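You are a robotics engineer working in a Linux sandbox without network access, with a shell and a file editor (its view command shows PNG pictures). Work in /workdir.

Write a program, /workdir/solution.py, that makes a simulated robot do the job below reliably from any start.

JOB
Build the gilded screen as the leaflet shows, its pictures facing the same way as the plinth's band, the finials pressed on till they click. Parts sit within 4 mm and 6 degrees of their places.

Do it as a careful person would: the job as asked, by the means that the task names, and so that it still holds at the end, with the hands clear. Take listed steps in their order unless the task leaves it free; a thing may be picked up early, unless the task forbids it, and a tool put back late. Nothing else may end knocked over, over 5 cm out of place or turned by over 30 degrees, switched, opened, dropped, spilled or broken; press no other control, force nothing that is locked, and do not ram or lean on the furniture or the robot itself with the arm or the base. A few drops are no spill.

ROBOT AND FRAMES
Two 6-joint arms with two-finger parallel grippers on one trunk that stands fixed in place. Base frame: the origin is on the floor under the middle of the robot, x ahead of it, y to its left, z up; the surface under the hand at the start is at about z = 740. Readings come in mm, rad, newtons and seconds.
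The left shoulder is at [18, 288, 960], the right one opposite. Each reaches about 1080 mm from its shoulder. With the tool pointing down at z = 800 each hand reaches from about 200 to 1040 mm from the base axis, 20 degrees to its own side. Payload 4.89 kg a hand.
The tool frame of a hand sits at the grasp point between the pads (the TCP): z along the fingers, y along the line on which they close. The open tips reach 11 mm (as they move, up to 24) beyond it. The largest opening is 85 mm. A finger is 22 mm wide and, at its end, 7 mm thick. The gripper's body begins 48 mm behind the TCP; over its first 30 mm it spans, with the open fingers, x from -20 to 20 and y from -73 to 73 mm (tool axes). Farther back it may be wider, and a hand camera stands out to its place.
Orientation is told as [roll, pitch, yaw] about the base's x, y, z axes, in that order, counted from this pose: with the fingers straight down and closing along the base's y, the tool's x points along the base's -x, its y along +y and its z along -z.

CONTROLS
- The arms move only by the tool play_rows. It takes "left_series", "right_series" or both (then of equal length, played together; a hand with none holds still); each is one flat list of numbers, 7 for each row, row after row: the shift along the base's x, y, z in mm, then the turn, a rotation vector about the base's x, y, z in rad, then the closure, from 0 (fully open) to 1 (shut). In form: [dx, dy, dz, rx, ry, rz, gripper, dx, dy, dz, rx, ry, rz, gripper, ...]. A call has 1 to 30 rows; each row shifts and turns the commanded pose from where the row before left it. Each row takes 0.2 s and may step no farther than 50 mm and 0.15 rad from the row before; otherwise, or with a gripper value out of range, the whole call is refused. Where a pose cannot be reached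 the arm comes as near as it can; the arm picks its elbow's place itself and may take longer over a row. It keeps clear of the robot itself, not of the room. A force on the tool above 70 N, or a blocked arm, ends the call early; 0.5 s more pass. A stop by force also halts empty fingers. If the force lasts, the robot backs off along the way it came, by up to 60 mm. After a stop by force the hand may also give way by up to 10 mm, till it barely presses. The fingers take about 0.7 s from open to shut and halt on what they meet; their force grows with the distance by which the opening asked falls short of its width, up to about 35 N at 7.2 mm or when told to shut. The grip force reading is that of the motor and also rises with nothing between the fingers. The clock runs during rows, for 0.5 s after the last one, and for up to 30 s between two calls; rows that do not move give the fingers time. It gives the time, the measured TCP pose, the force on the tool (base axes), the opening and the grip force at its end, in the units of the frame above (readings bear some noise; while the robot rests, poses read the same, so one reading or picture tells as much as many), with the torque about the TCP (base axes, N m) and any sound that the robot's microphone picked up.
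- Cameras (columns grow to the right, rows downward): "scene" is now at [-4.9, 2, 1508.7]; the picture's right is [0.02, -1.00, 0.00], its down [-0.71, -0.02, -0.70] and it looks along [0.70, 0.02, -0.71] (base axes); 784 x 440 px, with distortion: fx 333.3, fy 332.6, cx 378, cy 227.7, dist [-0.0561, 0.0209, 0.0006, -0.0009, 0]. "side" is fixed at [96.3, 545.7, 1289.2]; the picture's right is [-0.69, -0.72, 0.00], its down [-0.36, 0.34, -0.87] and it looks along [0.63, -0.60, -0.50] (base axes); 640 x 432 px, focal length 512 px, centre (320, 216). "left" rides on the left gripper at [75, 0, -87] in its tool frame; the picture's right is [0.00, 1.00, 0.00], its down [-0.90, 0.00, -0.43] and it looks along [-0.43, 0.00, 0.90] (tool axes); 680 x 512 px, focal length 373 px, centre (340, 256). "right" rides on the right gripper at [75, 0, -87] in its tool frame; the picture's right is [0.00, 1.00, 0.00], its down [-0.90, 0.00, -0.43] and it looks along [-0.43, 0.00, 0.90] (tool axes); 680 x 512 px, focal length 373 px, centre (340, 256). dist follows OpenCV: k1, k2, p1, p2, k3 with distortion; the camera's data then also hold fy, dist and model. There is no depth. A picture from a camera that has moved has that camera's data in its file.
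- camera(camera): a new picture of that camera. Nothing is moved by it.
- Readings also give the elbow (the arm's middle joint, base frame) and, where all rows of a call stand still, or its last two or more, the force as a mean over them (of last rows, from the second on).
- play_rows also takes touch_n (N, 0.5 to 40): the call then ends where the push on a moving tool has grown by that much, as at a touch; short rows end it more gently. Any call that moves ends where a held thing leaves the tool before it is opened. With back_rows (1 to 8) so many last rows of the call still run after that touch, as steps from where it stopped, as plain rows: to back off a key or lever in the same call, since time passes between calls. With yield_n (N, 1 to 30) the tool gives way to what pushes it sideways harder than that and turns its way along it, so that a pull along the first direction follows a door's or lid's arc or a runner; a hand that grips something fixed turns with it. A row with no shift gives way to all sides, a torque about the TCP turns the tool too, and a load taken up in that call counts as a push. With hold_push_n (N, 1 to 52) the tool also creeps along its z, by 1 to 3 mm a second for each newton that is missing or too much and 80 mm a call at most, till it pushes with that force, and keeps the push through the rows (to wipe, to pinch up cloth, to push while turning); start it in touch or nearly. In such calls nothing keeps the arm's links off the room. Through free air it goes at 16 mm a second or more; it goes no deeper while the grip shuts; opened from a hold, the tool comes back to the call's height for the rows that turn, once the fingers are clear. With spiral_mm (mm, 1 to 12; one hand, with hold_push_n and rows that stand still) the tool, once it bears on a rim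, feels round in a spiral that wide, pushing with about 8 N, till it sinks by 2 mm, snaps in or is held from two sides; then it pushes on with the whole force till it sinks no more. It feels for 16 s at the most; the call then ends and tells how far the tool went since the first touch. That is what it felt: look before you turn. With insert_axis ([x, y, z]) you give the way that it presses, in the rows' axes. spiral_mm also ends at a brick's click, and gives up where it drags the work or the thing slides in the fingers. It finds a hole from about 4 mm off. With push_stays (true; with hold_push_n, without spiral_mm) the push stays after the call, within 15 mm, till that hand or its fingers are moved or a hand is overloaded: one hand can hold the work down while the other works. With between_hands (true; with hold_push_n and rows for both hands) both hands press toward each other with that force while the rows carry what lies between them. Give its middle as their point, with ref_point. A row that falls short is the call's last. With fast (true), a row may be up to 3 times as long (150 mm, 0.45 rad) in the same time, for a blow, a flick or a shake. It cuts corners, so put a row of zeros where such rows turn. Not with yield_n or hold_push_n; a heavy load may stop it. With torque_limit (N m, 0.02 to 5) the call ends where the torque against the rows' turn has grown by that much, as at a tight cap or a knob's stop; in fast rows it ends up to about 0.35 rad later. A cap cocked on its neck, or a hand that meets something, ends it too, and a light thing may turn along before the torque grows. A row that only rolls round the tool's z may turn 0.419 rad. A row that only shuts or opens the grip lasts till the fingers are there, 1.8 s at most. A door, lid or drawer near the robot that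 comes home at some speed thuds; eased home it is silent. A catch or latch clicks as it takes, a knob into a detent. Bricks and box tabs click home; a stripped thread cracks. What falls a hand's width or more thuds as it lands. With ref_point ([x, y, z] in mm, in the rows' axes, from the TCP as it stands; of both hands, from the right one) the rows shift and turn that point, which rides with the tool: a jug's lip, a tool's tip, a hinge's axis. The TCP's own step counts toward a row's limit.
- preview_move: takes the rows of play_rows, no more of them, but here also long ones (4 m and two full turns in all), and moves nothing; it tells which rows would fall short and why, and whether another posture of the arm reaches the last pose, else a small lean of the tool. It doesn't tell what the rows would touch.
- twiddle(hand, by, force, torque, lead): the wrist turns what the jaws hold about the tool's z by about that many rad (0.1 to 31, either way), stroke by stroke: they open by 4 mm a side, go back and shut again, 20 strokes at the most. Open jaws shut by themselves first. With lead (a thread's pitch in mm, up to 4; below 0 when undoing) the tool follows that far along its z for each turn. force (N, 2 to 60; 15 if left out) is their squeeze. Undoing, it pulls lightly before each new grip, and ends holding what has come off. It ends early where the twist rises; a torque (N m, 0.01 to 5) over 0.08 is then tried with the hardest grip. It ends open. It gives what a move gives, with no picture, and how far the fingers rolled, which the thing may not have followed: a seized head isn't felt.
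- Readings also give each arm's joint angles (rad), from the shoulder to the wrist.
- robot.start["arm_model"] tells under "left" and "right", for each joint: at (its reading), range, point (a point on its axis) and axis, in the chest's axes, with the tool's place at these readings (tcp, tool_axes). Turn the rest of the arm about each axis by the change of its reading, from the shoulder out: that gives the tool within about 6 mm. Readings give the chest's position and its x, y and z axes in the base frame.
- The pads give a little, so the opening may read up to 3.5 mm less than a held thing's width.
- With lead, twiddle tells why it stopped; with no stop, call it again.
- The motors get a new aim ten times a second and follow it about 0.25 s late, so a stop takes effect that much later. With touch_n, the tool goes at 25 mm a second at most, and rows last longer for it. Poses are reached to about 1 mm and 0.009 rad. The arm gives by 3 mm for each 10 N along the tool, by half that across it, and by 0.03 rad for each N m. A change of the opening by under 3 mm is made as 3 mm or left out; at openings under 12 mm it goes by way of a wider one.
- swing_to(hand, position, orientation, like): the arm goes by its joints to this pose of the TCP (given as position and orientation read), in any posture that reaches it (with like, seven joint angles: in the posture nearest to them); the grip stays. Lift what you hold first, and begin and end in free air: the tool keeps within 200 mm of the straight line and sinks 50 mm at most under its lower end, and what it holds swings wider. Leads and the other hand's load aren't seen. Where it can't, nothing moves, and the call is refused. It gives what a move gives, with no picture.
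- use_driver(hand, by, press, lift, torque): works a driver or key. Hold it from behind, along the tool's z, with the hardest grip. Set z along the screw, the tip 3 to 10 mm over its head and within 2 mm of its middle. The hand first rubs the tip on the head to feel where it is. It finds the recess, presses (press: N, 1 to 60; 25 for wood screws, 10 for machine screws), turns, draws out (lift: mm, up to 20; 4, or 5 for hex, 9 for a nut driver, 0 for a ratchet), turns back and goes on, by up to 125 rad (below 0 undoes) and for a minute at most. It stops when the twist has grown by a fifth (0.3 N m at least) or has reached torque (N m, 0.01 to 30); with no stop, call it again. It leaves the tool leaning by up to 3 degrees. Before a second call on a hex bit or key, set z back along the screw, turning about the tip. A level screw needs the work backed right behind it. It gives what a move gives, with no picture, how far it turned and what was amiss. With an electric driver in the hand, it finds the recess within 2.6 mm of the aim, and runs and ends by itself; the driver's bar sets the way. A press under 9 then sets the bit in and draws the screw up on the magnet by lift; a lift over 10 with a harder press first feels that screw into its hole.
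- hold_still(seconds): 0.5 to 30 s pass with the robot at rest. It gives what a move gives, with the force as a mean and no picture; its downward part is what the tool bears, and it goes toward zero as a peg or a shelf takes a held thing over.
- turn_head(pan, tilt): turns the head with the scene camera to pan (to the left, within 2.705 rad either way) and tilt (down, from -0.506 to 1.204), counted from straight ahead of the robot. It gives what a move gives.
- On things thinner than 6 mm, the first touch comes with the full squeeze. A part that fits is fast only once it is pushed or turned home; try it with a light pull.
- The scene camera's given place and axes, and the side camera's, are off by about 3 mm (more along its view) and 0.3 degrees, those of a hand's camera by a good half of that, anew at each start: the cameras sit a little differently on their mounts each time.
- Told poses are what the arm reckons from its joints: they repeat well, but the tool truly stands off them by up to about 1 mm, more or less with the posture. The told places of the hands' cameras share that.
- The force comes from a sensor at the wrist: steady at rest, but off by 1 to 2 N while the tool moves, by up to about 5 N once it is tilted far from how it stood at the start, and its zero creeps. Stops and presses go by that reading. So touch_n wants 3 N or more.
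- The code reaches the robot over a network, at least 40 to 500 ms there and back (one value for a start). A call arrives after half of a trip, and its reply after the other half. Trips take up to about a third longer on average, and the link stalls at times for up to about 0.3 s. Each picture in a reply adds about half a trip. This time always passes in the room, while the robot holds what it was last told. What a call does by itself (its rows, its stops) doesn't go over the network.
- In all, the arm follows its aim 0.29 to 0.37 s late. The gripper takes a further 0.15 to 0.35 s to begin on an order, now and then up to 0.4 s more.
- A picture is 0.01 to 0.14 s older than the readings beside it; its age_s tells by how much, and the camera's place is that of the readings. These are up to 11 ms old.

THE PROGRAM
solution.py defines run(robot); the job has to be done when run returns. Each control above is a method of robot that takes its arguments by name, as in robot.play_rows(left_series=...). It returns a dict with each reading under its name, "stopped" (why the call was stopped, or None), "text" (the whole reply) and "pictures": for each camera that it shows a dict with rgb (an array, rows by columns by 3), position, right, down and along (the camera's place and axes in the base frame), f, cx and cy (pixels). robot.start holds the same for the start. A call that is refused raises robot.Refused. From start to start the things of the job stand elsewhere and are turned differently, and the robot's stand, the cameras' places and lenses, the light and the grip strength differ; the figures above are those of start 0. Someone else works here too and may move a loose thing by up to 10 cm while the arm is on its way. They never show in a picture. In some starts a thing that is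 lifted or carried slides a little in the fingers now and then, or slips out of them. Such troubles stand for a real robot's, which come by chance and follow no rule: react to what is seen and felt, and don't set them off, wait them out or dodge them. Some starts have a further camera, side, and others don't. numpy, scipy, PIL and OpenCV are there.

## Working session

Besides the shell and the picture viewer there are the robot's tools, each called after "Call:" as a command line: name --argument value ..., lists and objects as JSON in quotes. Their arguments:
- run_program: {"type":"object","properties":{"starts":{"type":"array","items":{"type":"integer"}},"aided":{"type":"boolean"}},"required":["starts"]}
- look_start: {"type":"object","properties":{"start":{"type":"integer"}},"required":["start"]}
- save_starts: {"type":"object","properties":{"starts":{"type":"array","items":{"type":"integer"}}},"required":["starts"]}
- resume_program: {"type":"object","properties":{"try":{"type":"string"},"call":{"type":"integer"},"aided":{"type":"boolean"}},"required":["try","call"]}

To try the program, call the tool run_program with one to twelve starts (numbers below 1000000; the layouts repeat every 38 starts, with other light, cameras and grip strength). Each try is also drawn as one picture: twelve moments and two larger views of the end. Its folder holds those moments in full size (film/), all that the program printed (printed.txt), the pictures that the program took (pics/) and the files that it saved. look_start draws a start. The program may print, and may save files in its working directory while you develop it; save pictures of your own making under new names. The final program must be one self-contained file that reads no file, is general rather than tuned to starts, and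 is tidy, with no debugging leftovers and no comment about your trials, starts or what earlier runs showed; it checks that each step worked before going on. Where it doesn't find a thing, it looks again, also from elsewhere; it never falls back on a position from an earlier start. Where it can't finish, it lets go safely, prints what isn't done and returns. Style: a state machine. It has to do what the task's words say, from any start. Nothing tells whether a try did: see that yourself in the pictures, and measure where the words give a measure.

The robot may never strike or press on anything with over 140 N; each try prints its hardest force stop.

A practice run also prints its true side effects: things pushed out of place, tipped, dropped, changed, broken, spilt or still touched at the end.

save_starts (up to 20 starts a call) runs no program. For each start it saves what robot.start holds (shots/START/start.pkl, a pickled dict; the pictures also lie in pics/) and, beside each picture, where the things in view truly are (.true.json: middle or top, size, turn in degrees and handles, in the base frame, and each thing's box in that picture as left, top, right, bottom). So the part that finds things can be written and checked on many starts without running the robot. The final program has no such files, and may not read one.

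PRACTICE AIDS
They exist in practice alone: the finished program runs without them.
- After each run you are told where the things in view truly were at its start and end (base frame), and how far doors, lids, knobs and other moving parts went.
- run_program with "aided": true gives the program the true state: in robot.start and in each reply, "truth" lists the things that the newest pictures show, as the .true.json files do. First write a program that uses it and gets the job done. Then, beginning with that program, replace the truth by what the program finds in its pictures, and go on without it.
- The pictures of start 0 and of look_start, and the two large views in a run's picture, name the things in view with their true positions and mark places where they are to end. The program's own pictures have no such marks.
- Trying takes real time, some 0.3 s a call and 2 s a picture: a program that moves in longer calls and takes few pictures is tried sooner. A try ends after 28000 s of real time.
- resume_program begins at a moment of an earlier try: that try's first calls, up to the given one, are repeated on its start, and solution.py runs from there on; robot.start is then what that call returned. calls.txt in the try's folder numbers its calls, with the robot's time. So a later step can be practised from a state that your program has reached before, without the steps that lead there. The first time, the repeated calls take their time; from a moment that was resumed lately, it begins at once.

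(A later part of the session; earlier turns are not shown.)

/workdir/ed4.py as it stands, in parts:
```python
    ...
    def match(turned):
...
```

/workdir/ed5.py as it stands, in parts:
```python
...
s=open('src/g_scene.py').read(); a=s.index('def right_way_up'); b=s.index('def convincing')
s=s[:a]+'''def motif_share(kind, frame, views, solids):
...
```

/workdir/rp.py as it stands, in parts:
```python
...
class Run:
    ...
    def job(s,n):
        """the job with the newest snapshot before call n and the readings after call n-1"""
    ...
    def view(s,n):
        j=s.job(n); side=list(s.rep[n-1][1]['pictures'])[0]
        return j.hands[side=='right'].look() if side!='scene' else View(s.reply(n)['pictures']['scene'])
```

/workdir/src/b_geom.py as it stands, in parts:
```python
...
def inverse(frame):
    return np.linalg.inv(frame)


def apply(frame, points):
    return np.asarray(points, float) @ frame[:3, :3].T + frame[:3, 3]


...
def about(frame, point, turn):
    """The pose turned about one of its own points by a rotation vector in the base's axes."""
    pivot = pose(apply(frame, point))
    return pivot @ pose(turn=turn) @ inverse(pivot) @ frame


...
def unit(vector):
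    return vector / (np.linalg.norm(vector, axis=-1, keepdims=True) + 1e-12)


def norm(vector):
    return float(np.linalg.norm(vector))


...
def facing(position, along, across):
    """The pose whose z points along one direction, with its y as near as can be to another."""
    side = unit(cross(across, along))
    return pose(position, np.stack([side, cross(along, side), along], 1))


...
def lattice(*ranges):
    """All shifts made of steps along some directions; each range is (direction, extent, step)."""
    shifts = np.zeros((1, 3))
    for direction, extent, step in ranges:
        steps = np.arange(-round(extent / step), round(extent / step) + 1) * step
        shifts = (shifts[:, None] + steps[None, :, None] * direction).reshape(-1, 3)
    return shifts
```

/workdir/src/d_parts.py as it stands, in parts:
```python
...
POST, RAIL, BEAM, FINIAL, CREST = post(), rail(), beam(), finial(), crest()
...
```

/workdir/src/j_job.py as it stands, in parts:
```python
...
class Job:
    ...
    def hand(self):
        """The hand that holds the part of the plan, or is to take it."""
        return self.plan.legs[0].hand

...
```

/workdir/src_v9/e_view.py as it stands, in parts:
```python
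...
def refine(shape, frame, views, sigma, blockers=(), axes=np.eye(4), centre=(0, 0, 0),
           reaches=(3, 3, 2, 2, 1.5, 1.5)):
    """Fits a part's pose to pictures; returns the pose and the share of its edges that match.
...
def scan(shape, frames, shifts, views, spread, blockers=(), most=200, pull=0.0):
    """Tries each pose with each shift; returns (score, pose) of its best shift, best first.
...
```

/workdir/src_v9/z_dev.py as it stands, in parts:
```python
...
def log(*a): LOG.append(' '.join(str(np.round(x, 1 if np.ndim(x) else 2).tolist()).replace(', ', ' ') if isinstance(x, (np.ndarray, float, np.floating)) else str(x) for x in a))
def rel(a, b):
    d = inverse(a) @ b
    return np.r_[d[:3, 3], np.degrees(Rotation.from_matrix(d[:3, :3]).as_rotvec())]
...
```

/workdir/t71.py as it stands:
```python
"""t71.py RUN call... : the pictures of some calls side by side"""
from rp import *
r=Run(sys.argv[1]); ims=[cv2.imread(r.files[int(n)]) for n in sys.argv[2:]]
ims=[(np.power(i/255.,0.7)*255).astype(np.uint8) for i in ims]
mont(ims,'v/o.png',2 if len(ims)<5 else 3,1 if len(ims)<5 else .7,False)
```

```bash
cd /workdir && grep -v "PRINT While\|  paint" runs/028_start191/log.txt | sed -n '/^ALIGN call 63/,/^APPROACH call 1[0-9][0-9]/p' | cut -c1-200 | head -90; OMP_NUM_THREADS=1 python t71.py 028_start191 64 65
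```

```text
ALIGN call 63 t 138.7 real 462
   #64 camera {'camera': 'left'}
   #65 camera {'camera': 'right'}
  lock False [0.0 0.0 0.0]
  measure 2 q 0.27 off [-1.3 0.5 32.2 0.0 0.1 0.1] moved [-0.7 0.1 0.4 0.2 0.5 -0.1] anchor [0.0 -0.0] jig [715.6 -44.7 781.9 -0.1] 1s
  TROUBLE the post is not to be seen in the fingers
RECOVER call 65 t 138.7 real 466
   #66 l 2 rows [0.0 0.0 0.0]  -> [714.1 -162.9 944.1] F [0.6 -0.9 -0.2] w 22.0  
REPLAN call 66 t 141.4 real 473
  plan post -123.0 cost 1.21 sink 0 from [79.2 359.5 61.9] [('left', 22.0, None, [0.0, 3.9, 130.4], [0.0, -0.26, -0.97])]
CARRY call 66 t 141.4 real 473
   #67 l 2 rows [1.0 -1.0 0.0]  -> [715.1 -163.9 944.0] F [-0.2 -0.2 0.2] w 22.0  
   #68 r 2 rows [1.0 -1.0 0.0]  -> [626.3 -154.2 849.9] F [-1.8 0.1 -1.0] w 85.1  
ALIGN call 68 t 144.3 real 480
   #69 camera {'camera': 'left'}
   #70 camera {'camera': 'right'}
  lock False [0.0 0.0 0.0]
  measure 2 q 0.27 off [-1.4 0.3 31.3 0.5 0.5 0.2] moved [-0.8 0.8 -0.2 0.7 0.4 0.0] anchor [-0.0 0.0] jig [715.6 -44.8 781.9 -0.1] 1s
  TROUBLE the post is not to be seen in the fingers
RECOVER call 70 t 144.3 real 486
   #71 l 2 rows [0.0 0.0 0.0]  -> [715.1 -163.9 943.9] F [-0.4 -0.1 0.3] w 22.0  
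REPLAN call 71 t 147.1 real 492
  plan post -123.0 cost 1.21 sink 0 from [79.3 359.6 61.9] [('left', 22.0, None, [0.0, 3.9, 130.4], [0.0, -0.26, -0.97])]
CARRY call 71 t 147.1 real 492
   #72 l 2 rows [0.0 0.0 0.0]  -> [715.1 -163.9 943.9] F [-0.2 -0.2 0.0] w 22.0  
ALIGN call 72 t 148.6 real 498
   #73 camera {'camera': 'left'}
   #74 camera {'camera': 'right'}
  lock False [0.0 0.0 0.0]
  measure 2 q 0.3 off [2.3 2.1 24.7 -1.0 -1.1 1.1] moved [2.8 2.4 -6.6 -0.9 -1.2 1.0] anchor [-0.0 0.0] jig [715.6 -44.8 781.9 -0.1] 1s
  TROUBLE the post is not to be seen in the fingers
RECOVER call 74 t 148.6 real 506
   #75 l 2 rows [0.0 0.0 0.0]  -> [715.1 -163.9 943.9] F [-0.2 -0.2 0.0] w 22.0  
SET_DOWN call 75 t 151.5 real 512
   #76 l 6 rows [-110.0 -121.0 -22.0]  -> [605.2 -285.0 921.5] F [0.1 -0.6 -0.4] w 7.7  
  TROUBLE the post slipped out of the left hand
RECOVER call 76 t 153.8 real 518
   #77 l 24 rows [0.0 0.0 -47.5] {'touch_n': 4} -> [605.9 -285.2 874.7] F [0.5 -1.3 1.6] w 7.7  
   #78 l 23 rows [0.0 0.0 -45.5] {'touch_n': 4} -> [605.8 -284.5 866.3] F [0.3 -0.7 0.1] w 7.7 stopped in row 7 (left hand): touch (hand on the other arm) 
   #79 l 2 rows [0.0 0.0 0.0]  -> [605.9 -285.2 866.5] F [0.7 0.1 -0.3] w 31.7  
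   #80 l 17 rows [0.2 18.1 69.6] {'touch_n': 8} -> [605.3 -267.2 935.7] F [0.4 -0.8 -0.5] w 31.7  
  PRINT Looking for the post again.
SEARCH call 80 t 166.8 real 544
   #81 l 4 rows [-40.0 50.0 64.0]  -> [565.5 -216.9 999.5] F [-0.1 -1.2 0.0] w 31.7  
   #82 l 22 rows [-126.0 807.0 100.0]  -> [439.1 589.4 1100.9] F [-0.2 -0.4 -0.4] w 31.7  
   #83 r 3 rows [0.0 0.0 40.0]  -> [626.6 -154.4 889.5] F [-1.8 -0.7 -2.0] w 85.1  
   #84 r 14 rows [-187.0 -436.0 210.0]  -> [438.1 -589.7 1099.8] F [-0.4 -0.4 0.4] w 85.1  
   #85 l 2 rows [1.0 0.0 -1.0]  -> [440.3 589.7 1099.6] F [-0.1 -0.3 -0.1] w 31.7  
   #86 r 10 rows [119.0 254.0 -164.0]  -> [557.4 -335.3 935.9] F [-1.0 0.1 1.0] w 85.1  
   #87 camera {'camera': 'right'}
   #88 r 14 rows [95.0 -1.0 0.0]  -> [652.8 -337.0 935.9] F [0.0 -0.4 0.5] w 85.1  
   #89 camera {'camera': 'right'}
   #90 r 6 rows [-3.0 165.0 -19.0]  -> [649.7 -171.9 916.7] F [-0.4 -1.7 0.1] w 85.1  
   #91 camera {'camera': 'right'}
   #92 r 9 rows [-124.0 13.0 -13.0]  -> [525.3 -159.5 904.4] F [-1.0 -1.3 0.2] w 85.1  
   #93 camera {'camera': 'right'}
   #94 r 15 rows [-85.0 -430.0 196.0]  -> [440.0 -589.2 1100.5] F [-0.3 0.0 0.4] w 85.1  
  follow green panel True q 0.57 [0.1 -0.4 -1.5 0.0 0.0 0.3]
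  follow green panel True q 0.53 [5.2 -0.9 4.0 -1.5 -11.3 -1.9]
  follow green panel True q 0.47 [-0.3 0.4 0.5 0.0 -0.0 0.1]
  follow lily panel True q 0.34 [-1.5 1.0 1.6 0.0 -0.0 -1.0]
  follow star panel True q 0.48 [-0.4 -1.4 3.5 -0.3 -1.2 -0.1]
  follow olive panel True q 0.53 [-0.8 -0.3 0.6 -0.0 -0.0 -0.1]
  follow crest True q 0.48 [-0.8 0.0 0.9 -0.0 0.0 -0.2]
  follow beam True q 0.51 [1.5 0.0 0.9 0.0 -0.1 -0.4]
  search post False [([78.0, 306.0, 64.0], 0.7), ([78.0, 196.0, 63.0], 0.52), ([78.0, 251.0, 63.0], 0.49), ([-106.0, -181.0, -18.0], 0.53)] 7s
CHOOSE call 94 t 199.2 real 604
  plan post -123.0 cost 1.89 sink 0 from [77.7 195.7 63.0] [('left', 22, 44, [0.0, -3.9, 130.4], [0.0, 0.26, -0.97])]
APPROACH call 94 t 199.2 real 606
   #95 l 2 rows [0.0 0.0 0.0]  -> [440.7 589.4 1099.5] F [0.4 0.2 -0.8] w 85.1  
   #96 l 17 rows [267.0 -388.0 -202.0]  -> [707.5 202.5 898.0] F [-1.1 -0.2 -0.7] w 85.1  
   #97 camera {'camera': 'left'}
  follow post True q 0.75 [2.4 -1.5 -2.2 0.0 0.0 1.4]
   #98 l 2 rows [0.0 0.0 0.0]  -> [707.4 202.5 898.0] F [-1.1 -0.2 -0.7] w 44.4  
   #99 l 3 rows [0.0 0.0 40.0]  -> [707.2 202.4 937.8] F [-1.1 -0.4 -1.9] w 44.4  
   #100 l 10 rows [89.0 -66.0 44.0]  -> [796.8 136.5 982.0] F [0.1 0.4 -0.6] w 44.4  
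   #101 l 3 rows [-1.0 0.0 -40.0]  -> [795.9 136.9 941.8] F [0.7 0.3 -0.2] w 44.4  
   #102 camera {'camera': 'left'}
  follow post True q 0.59 [-2.2 0.8 0.6 -0.0 -0.0 0.4]
GRASP call 102 t 226.6 real 637
   #103 l 2 rows [-2.0 0.0 1.0]  -> [793.9 136.7 942.9] F [0.5 -0.3 -1.0] w 44.4  
   #104 l 13 rows [0.0 9.0 -34.0] {'touch_n': 5} -> [793.8 146.3 909.7] F [0.5 0.0 -0.6] w 44.4  
   #105 l 2 rows [0.0 0.0 0.0]  -> [793.8 146.2 909.8] F [0.3 0.1 -0.5] w 22.0  
   #106 l 7 rows [0.0 0.0 40.0]  -> [793.5 146.4 949.5] F [0.2 0.3 -1.5] w 22.0  
CARRY call 106 t 235.3 real 649
   #107 l 26 rows [-78.0 -310.0 -5.0]  -> [715.6 -163.4 944.4] F [0.2 -0.8 -0.4] w 22.0  
   #108 r 14 rows [187.0 435.0 -210.0]  -> [627.0 -153.7 889.9] F [-1.9 -0.4 -1.7] w 85.1  
   #109 r 3 rows [0.0 0.0 -40.0]  -> [627.0 -154.3 849.9] F [-1.0 -0.2 -0.5] w 85.1  
ALIGN call 109 t 247.2 real 672
   #110 camera {'camera': 'left'}
```

View /workdir/v/o.png

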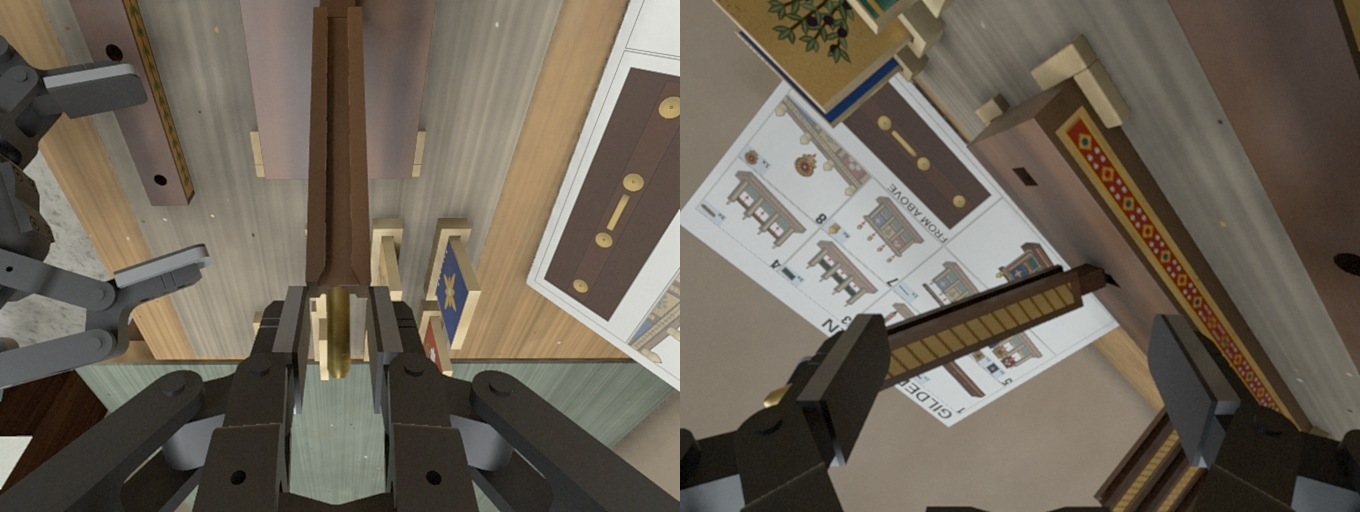

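```bash
cd /workdir && grep -v "PRINT While\|  paint" runs/028_start191/log.txt | grep -B14 -A26 "TROUBLE the green" | cut -c1-200; echo ......;  grep -v "PRINT While\|  paint" runs/028_start191/log.txt | grep -B14 -A8 "TROUBLE the beam" | cut -c1-200; cat t81.py
```

```text
  follow green panel True q 0.72 [4.7 0.1 0.7 1.8 -7.1 1.7]
   #263 r 2 rows [0.0 0.0 0.0]  -> [656.3 -452.7 830.2] F [-0.8 0.4 -0.4] w 29.9  
   #264 r 3 rows [0.0 0.0 40.0]  -> [656.4 -452.7 869.9] F [-1.4 0.9 -1.8] w 29.9  
   #265 r 8 rows [36.0 61.0 -28.0]  -> [691.5 -392.0 842.6] F [-0.6 -0.6 0.6] w 29.9  
   #266 camera {'camera': 'right'}
  follow green panel True q 0.61 [-4.6 -0.7 0.8 -1.8 7.0 -1.7]
GRASP call 266 t 640.8 real 1378
   #267 r 2 rows [7.0 2.0 0.0]  -> [698.6 -389.8 841.7] F [-0.5 -0.5 0.4] w 29.9  
   #268 r 13 rows [0.0 0.0 -34.0] {'touch_n': 5} -> [698.7 -390.0 808.2] F [-0.4 -0.1 0.7] w 29.9  
   #269 r 2 rows [0.0 0.0 0.0]  -> [698.7 -390.0 808.2] F [-0.3 -0.3 0.6] w 7.9  
   #270 r 7 rows [0.0 0.0 40.0]  -> [698.6 -390.1 848.2] F [0.4 -0.9 0.2] w 7.9  
CARRY call 270 t 649.4 real 1390
   #271 r 11 rows [-49.0 345.0 191.0]  -> [649.9 -45.3 1039.3] F [-0.7 -0.4 0.3] w 7.9  
   #272 r 4 rows [63.0 0.0 -64.0]  -> [712.8 -45.6 975.9] F [-0.3 -0.2 0.5] w 0.0  
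  TROUBLE the green panel slipped out of the right hand
RECOVER call 272 t 655.1 real 1401
   #273 r 2 rows [0.0 0.0 0.0]  -> [712.9 -45.6 975.9] F [-0.3 0.2 0.5] w 16.7  {'heard': 'thud'}
   #274 r 17 rows [-0.0 -0.1 72.0] {'touch_n': 8} -> [712.3 -45.7 1047.3] F [-0.7 -0.1 0.4] w 16.7  
CHECK call 274 t 660.6 real 1406
   #275 camera {'camera': 'right'}
  measure 1 q 0.83 off [-0.4 0.0 45.2 -0.0 -0.4 0.0] moved [0.0 -0.8 43.9 -0.0 -0.4 -0.1] anchor [0.1 -0.0] jig [713.6 -45.8 781.9 -0.1] 1s
INSPECT call 275 t 660.6 real 1408
   #276 r 17 rows [-272.0 -544.0 53.0]  -> [440.8 -589.9 1099.9] F [0.1 -1.2 0.4] w 16.7  
   #277 l 18 rows [170.0 -618.0 -197.0]  -> [610.0 -29.1 902.2] F [0.2 0.1 -0.3] w 84.7  
   #278 camera {'camera': 'left'}
   #279 l 18 rows [-170.0 619.0 198.0]  -> [439.9 589.2 1099.7] F [0.9 -0.1 -0.4] w 84.7  
   #280 r 2 rows [0.0 0.0 0.0]  -> [441.0 -589.3 1100.4] F [-0.1 -0.7 0.3] w 85.1  
   #281 r 16 rows [170.0 526.0 -197.0]  -> [609.8 -62.9 903.9] F [-1.8 -0.2 -0.6] w 84.7  
   #282 camera {'camera': 'right'}
   #283 r 16 rows [-170.0 -527.0 196.0]  -> [440.9 -588.8 1100.3] F [-0.5 -0.7 0.3] w 85.1  
  measure 2 q 0.5 off [-0.6 0.1 0.1 0.2 -0.3 -0.1] moved [1.4 0.7 0.9 0.2 -0.3 0.0] anchor [0.7 -0.1] jig [714.9 -45.1 781.9 0.0] 1s
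CHOOSE call 283 t 687.9 real 1449
  plan green panel -82.0 cost 4.93 sink 34 from [-17.0 -244.4 -6.6] [('right', 8, 30, [0.0, 0.0, 51.1], [0.0, 0.0, -1.0])]
APPROACH call 283 t 687.9 real 1456
   #284 r 13 rows [209.0 335.0 -253.0]  -> [649.5 -254.2 846.5] F [-2.2 -0.3 0.0] w 85.1  
   #285 camera {'camera': 'right'}
  follow green panel True q 0.62 [1.2 -0.1 1.2 -0.0 -0.0 -0.4]
   #286 r 2 rows [0.0 0.0 0.0]  -> [649.5 -254.3 846.7] F [-2.0 -0.1 0.0] w 29.9  
   #287 r 12 rows [50.0 -35.0 -4.0]  -> [699.0 -290.1 842.9] F [-0.4 -1.0 -0.1] w 29.9  
   #288 camera {'camera': 'right'}
  follow green panel True q 0.6 [-0.4 -0.1 0.1 0.0 -0.0 0.4]
......
   #513 l 29 rows [-156.0 -106.0 -73.0]  -> [480.4 -158.8 873.0] F [0.9 0.6 -0.8] w 85.1  
   #514 camera {'camera': 'left'}
  follow beam True q 0.87 [-2.2 1.2 1.2 0.0 -0.0 -0.0]
   #515 l 2 rows [0.0 0.0 0.0]  -> [480.5 -158.8 873.1] F [0.8 0.8 -0.9] w 50.4  
   #516 l 9 rows [105.0 79.0 -56.0]  -> [584.9 -79.9 817.4] F [0.7 -0.5 0.4] w 50.4  
   #517 camera {'camera': 'left'}
  follow beam True q 0.73 [0.4 0.3 0.0 -0.0 -0.0 -0.0]
GRASP call 517 t 1260.5 real 2487
   #518 l 2 rows [0.0 0.0 0.0]  -> [585.2 -79.8 817.4] F [0.5 0.0 0.5] w 50.4  
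   #519 l 13 rows [0.0 0.0 -35.0] {'touch_n': 5} -> [585.1 -79.7 782.1] F [0.8 -0.2 0.1] w 50.4  
   #520 l 2 rows [0.0 0.0 0.0]  -> [585.0 -79.7 782.1] F [0.5 -0.6 -0.2] w 27.9  
   #521 l 7 rows [0.0 0.0 40.0]  -> [585.2 -79.8 821.9] F [0.6 -0.3 -1.3] w 27.9  
CARRY call 521 t 1269.1 real 2498
   #522 l 5 rows [0.0 0.0 150.0]  -> [585.0 -79.6 970.1] F [1.2 0.0 -0.1] w 0.0 stopped in row 5 (left hand): the held thing left the tool 
  TROUBLE the beam slipped out of the left hand
RECOVER call 522 t 1271.8 real 2503
   #523 l 2 rows [0.0 0.0 0.0]  -> [584.9 -79.7 970.4] F [1.4 -0.1 0.0] w 36.7  
   #524 l 17 rows [-0.3 -0.1 72.0] {'touch_n': 8} -> [584.8 -79.5 1042.4] F [0.9 -0.3 -0.4] w 36.7  
  PRINT Looking for the beam again.
SEARCH call 524 t 1277.6 real 2508
   #525 l 19 rows [-145.0 670.0 58.0]  -> [438.4 589.8 1099.7] F [1.0 -0.2 0.1] w 36.7  
   #526 l 2 rows [2.0 0.0 0.0]  -> [440.5 589.4 1099.8] F [1.1 -0.1 -0.1] w 36.7  
   #527 r 2 rows [0.0 0.0 0.0]  -> [439.0 -589.6 1099.8] F [0.2 -0.3 1.1] w 85.1  
import glob,re
for f in sorted(glob.glob('runs/0*/log.txt')):
    st=None; L=open(f).read().split('\n'); last=''; z0=None
    for i,l in enumerate(L):
        if re.match(r'[A-Z_]+ call',l): st=l.split()[0]
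        if l.startswith('   #'): last=l
        if 'TROUBLE' in l and ('slipped' in l or 'left the tool' in l): print(f[5:-8],st,l[10:40],'|',re.sub(r' F \[.*?\]','',last[3:170]))
```

```bash
cd /workdir && cat > t90.py <<'EOF'
from rp import *
r=Run('028_start191'); j=r.job(64); s=j.scene; hand=j.hands[0]
views=[r.view(64),r.view(65)]
tool=hand.tool
grip=inverse(facing((0,3.9,130.4),unit(np.array([0,-.26,-.97])),X))
for g in (grip,inverse(facing((0,3.9,130.4),unit(np.array([0,-.26,-.97])),-X))):
  fr=tool@g
  best=[]
  for a in np.arange(-.6,.61,.04):
    f=about(fr,(0,0,120),a*tool[:3,1])
    best.append((*scan(POST.shape,[f],lattice((tool[:3,0],30,2),(tool[:3,2],30,2)),views,1.5)[0],a))
  sc,f,a=max(best,key=lambda b:b[0])
  f,q=refine(POST.shape,f,views,[3,3,3,.05,.05,.05])
  print(sc,a,q,rel(fr,f).round(1),'tenon',apply(inverse(s.jig)@f,(0,0,-20)).round(1),'top',apply(inverse(s.jig)@f,(0,0,130)).round(1),apply(inverse(s.jig)@fr,(0,0,130)).round(1))
EOF
OMP_NUM_THREADS=1 python t90.py
```

```text
0.7886204481792717 0.520000000000001 0.6188033143028961 [  0.5  65.3 -10.5  28.8   0.3   0. ] tenon [  1.5 -48.5   3.5] top [   1.4 -120.3  135.2] [ 1.000e-01 -1.230e+02  1.618e+02]
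0.6210214318285453 -0.03999999999999948 0.30313168352664377 [ 1.4  0.6  5.2  2.7 -0.7  1.2] tenon [  -0.7 -190.1   35.5] top [   0.2 -108.5  161.4] [ 1.000e-01 -1.159e+02  1.598e+02]
```

```bash
cd /workdir && cat > t91.py <<'EOF'
import glob,re,numpy as np
for f in sorted(glob.glob('runs/0*/log.txt')):
    if f[5:8] in ('024','025','026','027'): continue
    st=None; kind=''; out=[]; n=0
    for l in open(f):
        if re.match(r'[A-Z_]+ call',l): st=l.split()[0]; call=l.split()[2]
        m=re.match(r'  plan (\w+)',l)
        if m: kind=m[1]
        m=re.match(r'  measure \d q (\S+) off .* moved \[(.*?)\]',l) if st=='ALIGN' else re.match(r'  inhand q (\S+) \[(.*?)\]',l)
        if m:
            v=np.array(m[2].split(),float); q=float(m[1])
            if kind=='finial': v[5]=0
            if np.linalg.norm(v[:3])>5.5 or np.linalg.norm(v[3:])>(12 if kind=='finial' else 5) or q<0.4: out.append(f'   {st} {call} {kind} q {q} {v}')
        if 'TROUBLE' in l and 'slipped' in l: out.append(f'   {st} {call} '+l.strip())
    if out: print(f[5:-8]); print('\n'.join(out[:8]))
EOF
python t91.py
```

```text
014_start0
   HAND_OVER 58 crest q 0.57 [ 0.5  3.1  6.9  0.5 -0.1  0.1]
   ALIGN 69 crest q 0.57 [-2.3  1.3 -7.9  0.8  1.3  0.1]
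017_start12
   ALIGN 385 lily q 0.78 [ 1.   1.7 -6.5  2.3 -0.1 -0.2]
017_start18
   ALIGN 644 star q 0.7 [ 0.6 -1.3 -9.  -1.5 -0.6 -0. ]
018_start21
   CARRY 160 TROUBLE the green panel slipped out of the right hand
020_start121
   ALIGN 393 lily q 0.8 [ 0.1  0.9 -6.   1.3  0.  -0. ]
   ALIGN 692 finial q 0.77 [-12.3   4.1   4.1   7.   34.4   0. ]
020_start142
   ALIGN 444 lily q 0.63 [-0.4 -3.4  7.4  0.6  0.6 -0.3]
022_start123
   ALIGN 631 star q 0.7 [-0.3 -3.4  5.1 -0.1  0.1  0.2]
   GRASP 651 TROUBLE the beam slipped out of the left hand
022_start124
   ALIGN 358 post q 0.51 [-1.7 27.5  5.2 14.8  0.4  0.6]
022_start148
   ALIGN 61 post q 0.7 [ -1.1   3.1 -16.    1.1   0.1   0.1]
022_start149
   ALIGN 389 lily q 0.6 [-0.  -2.5 -5.1 -0.4  0.1 -0.3]
   ALIGN 420 olive q 0.64 [-0.1  2.3 -5.   1.4  0.1  0.1]
023_start123
   ALIGN 479 beam q 0.75 [-1.6  0.8 -5.5  0.   0.6  0. ]
023_start124
   GRASP 54 TROUBLE the post slipped out of the left hand
   ALIGN 204 green q 0.7 [-0.2  1.4 -7.6  1.1 -0.1  0.2]
   ALIGN 367 rail q 0.5 [ 0.2  6.4  2.2  0.6  0.2 -0.1]
023_start160
   ALIGN 277 green q 0.55 [-0.9 -0.4 -6.6 -0.1  0.5  0.6]
023_start163
   ALIGN 149 post q 0.69 [  1.4  20.7 -13.1   9.6  -0.7   0.2]
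   ALIGN 472 star q 0.73 [ -0.   -0.2 -11.2  -1.   -0.1   0.2]
023_start167
   ALIGN 284 rail q 0.65 [-0.2 -4.7  6.4 -0.5 -0.8 -0.4]
028_start184
   ALIGN 272 rail q 0.6 [-1.9 -1.3  5.4 -0.2  0.4 -0.4]
028_start187
   ALIGN 230 green q 0.69 [ 0.3 -0.3 -6.7  0.7 -0.6  0.3]
028_start189
   ALIGN 435 olive q 0.68 [-0.1  2.4 -5.6  1.3 -0.   0.1]
   ALIGN 466 star q 0.72 [ 1.2 -0.2 -5.5 -1.9 -1.3 -0.4]
028_start191
   ALIGN 63 post q 0.27 [-0.7  0.1  0.4  0.2  0.5 -0.1]
   ALIGN 68 post q 0.27 [-0.8  0.8 -0.2  0.7  0.4  0. ]
   ALIGN 72 post q 0.3 [ 2.8  2.4 -6.6 -0.9 -1.2  1. ]
   SET_DOWN 75 TROUBLE the post slipped out of the left hand
   CARRY 270 TROUBLE the green panel slipped out of the right hand
   CARRY 521 TROUBLE the beam slipped out of the left hand
028_start193
   ALIGN 378 lily q 0.65 [-0.5 -1.1 -7.5 -1.2  0.2  0.2]
```

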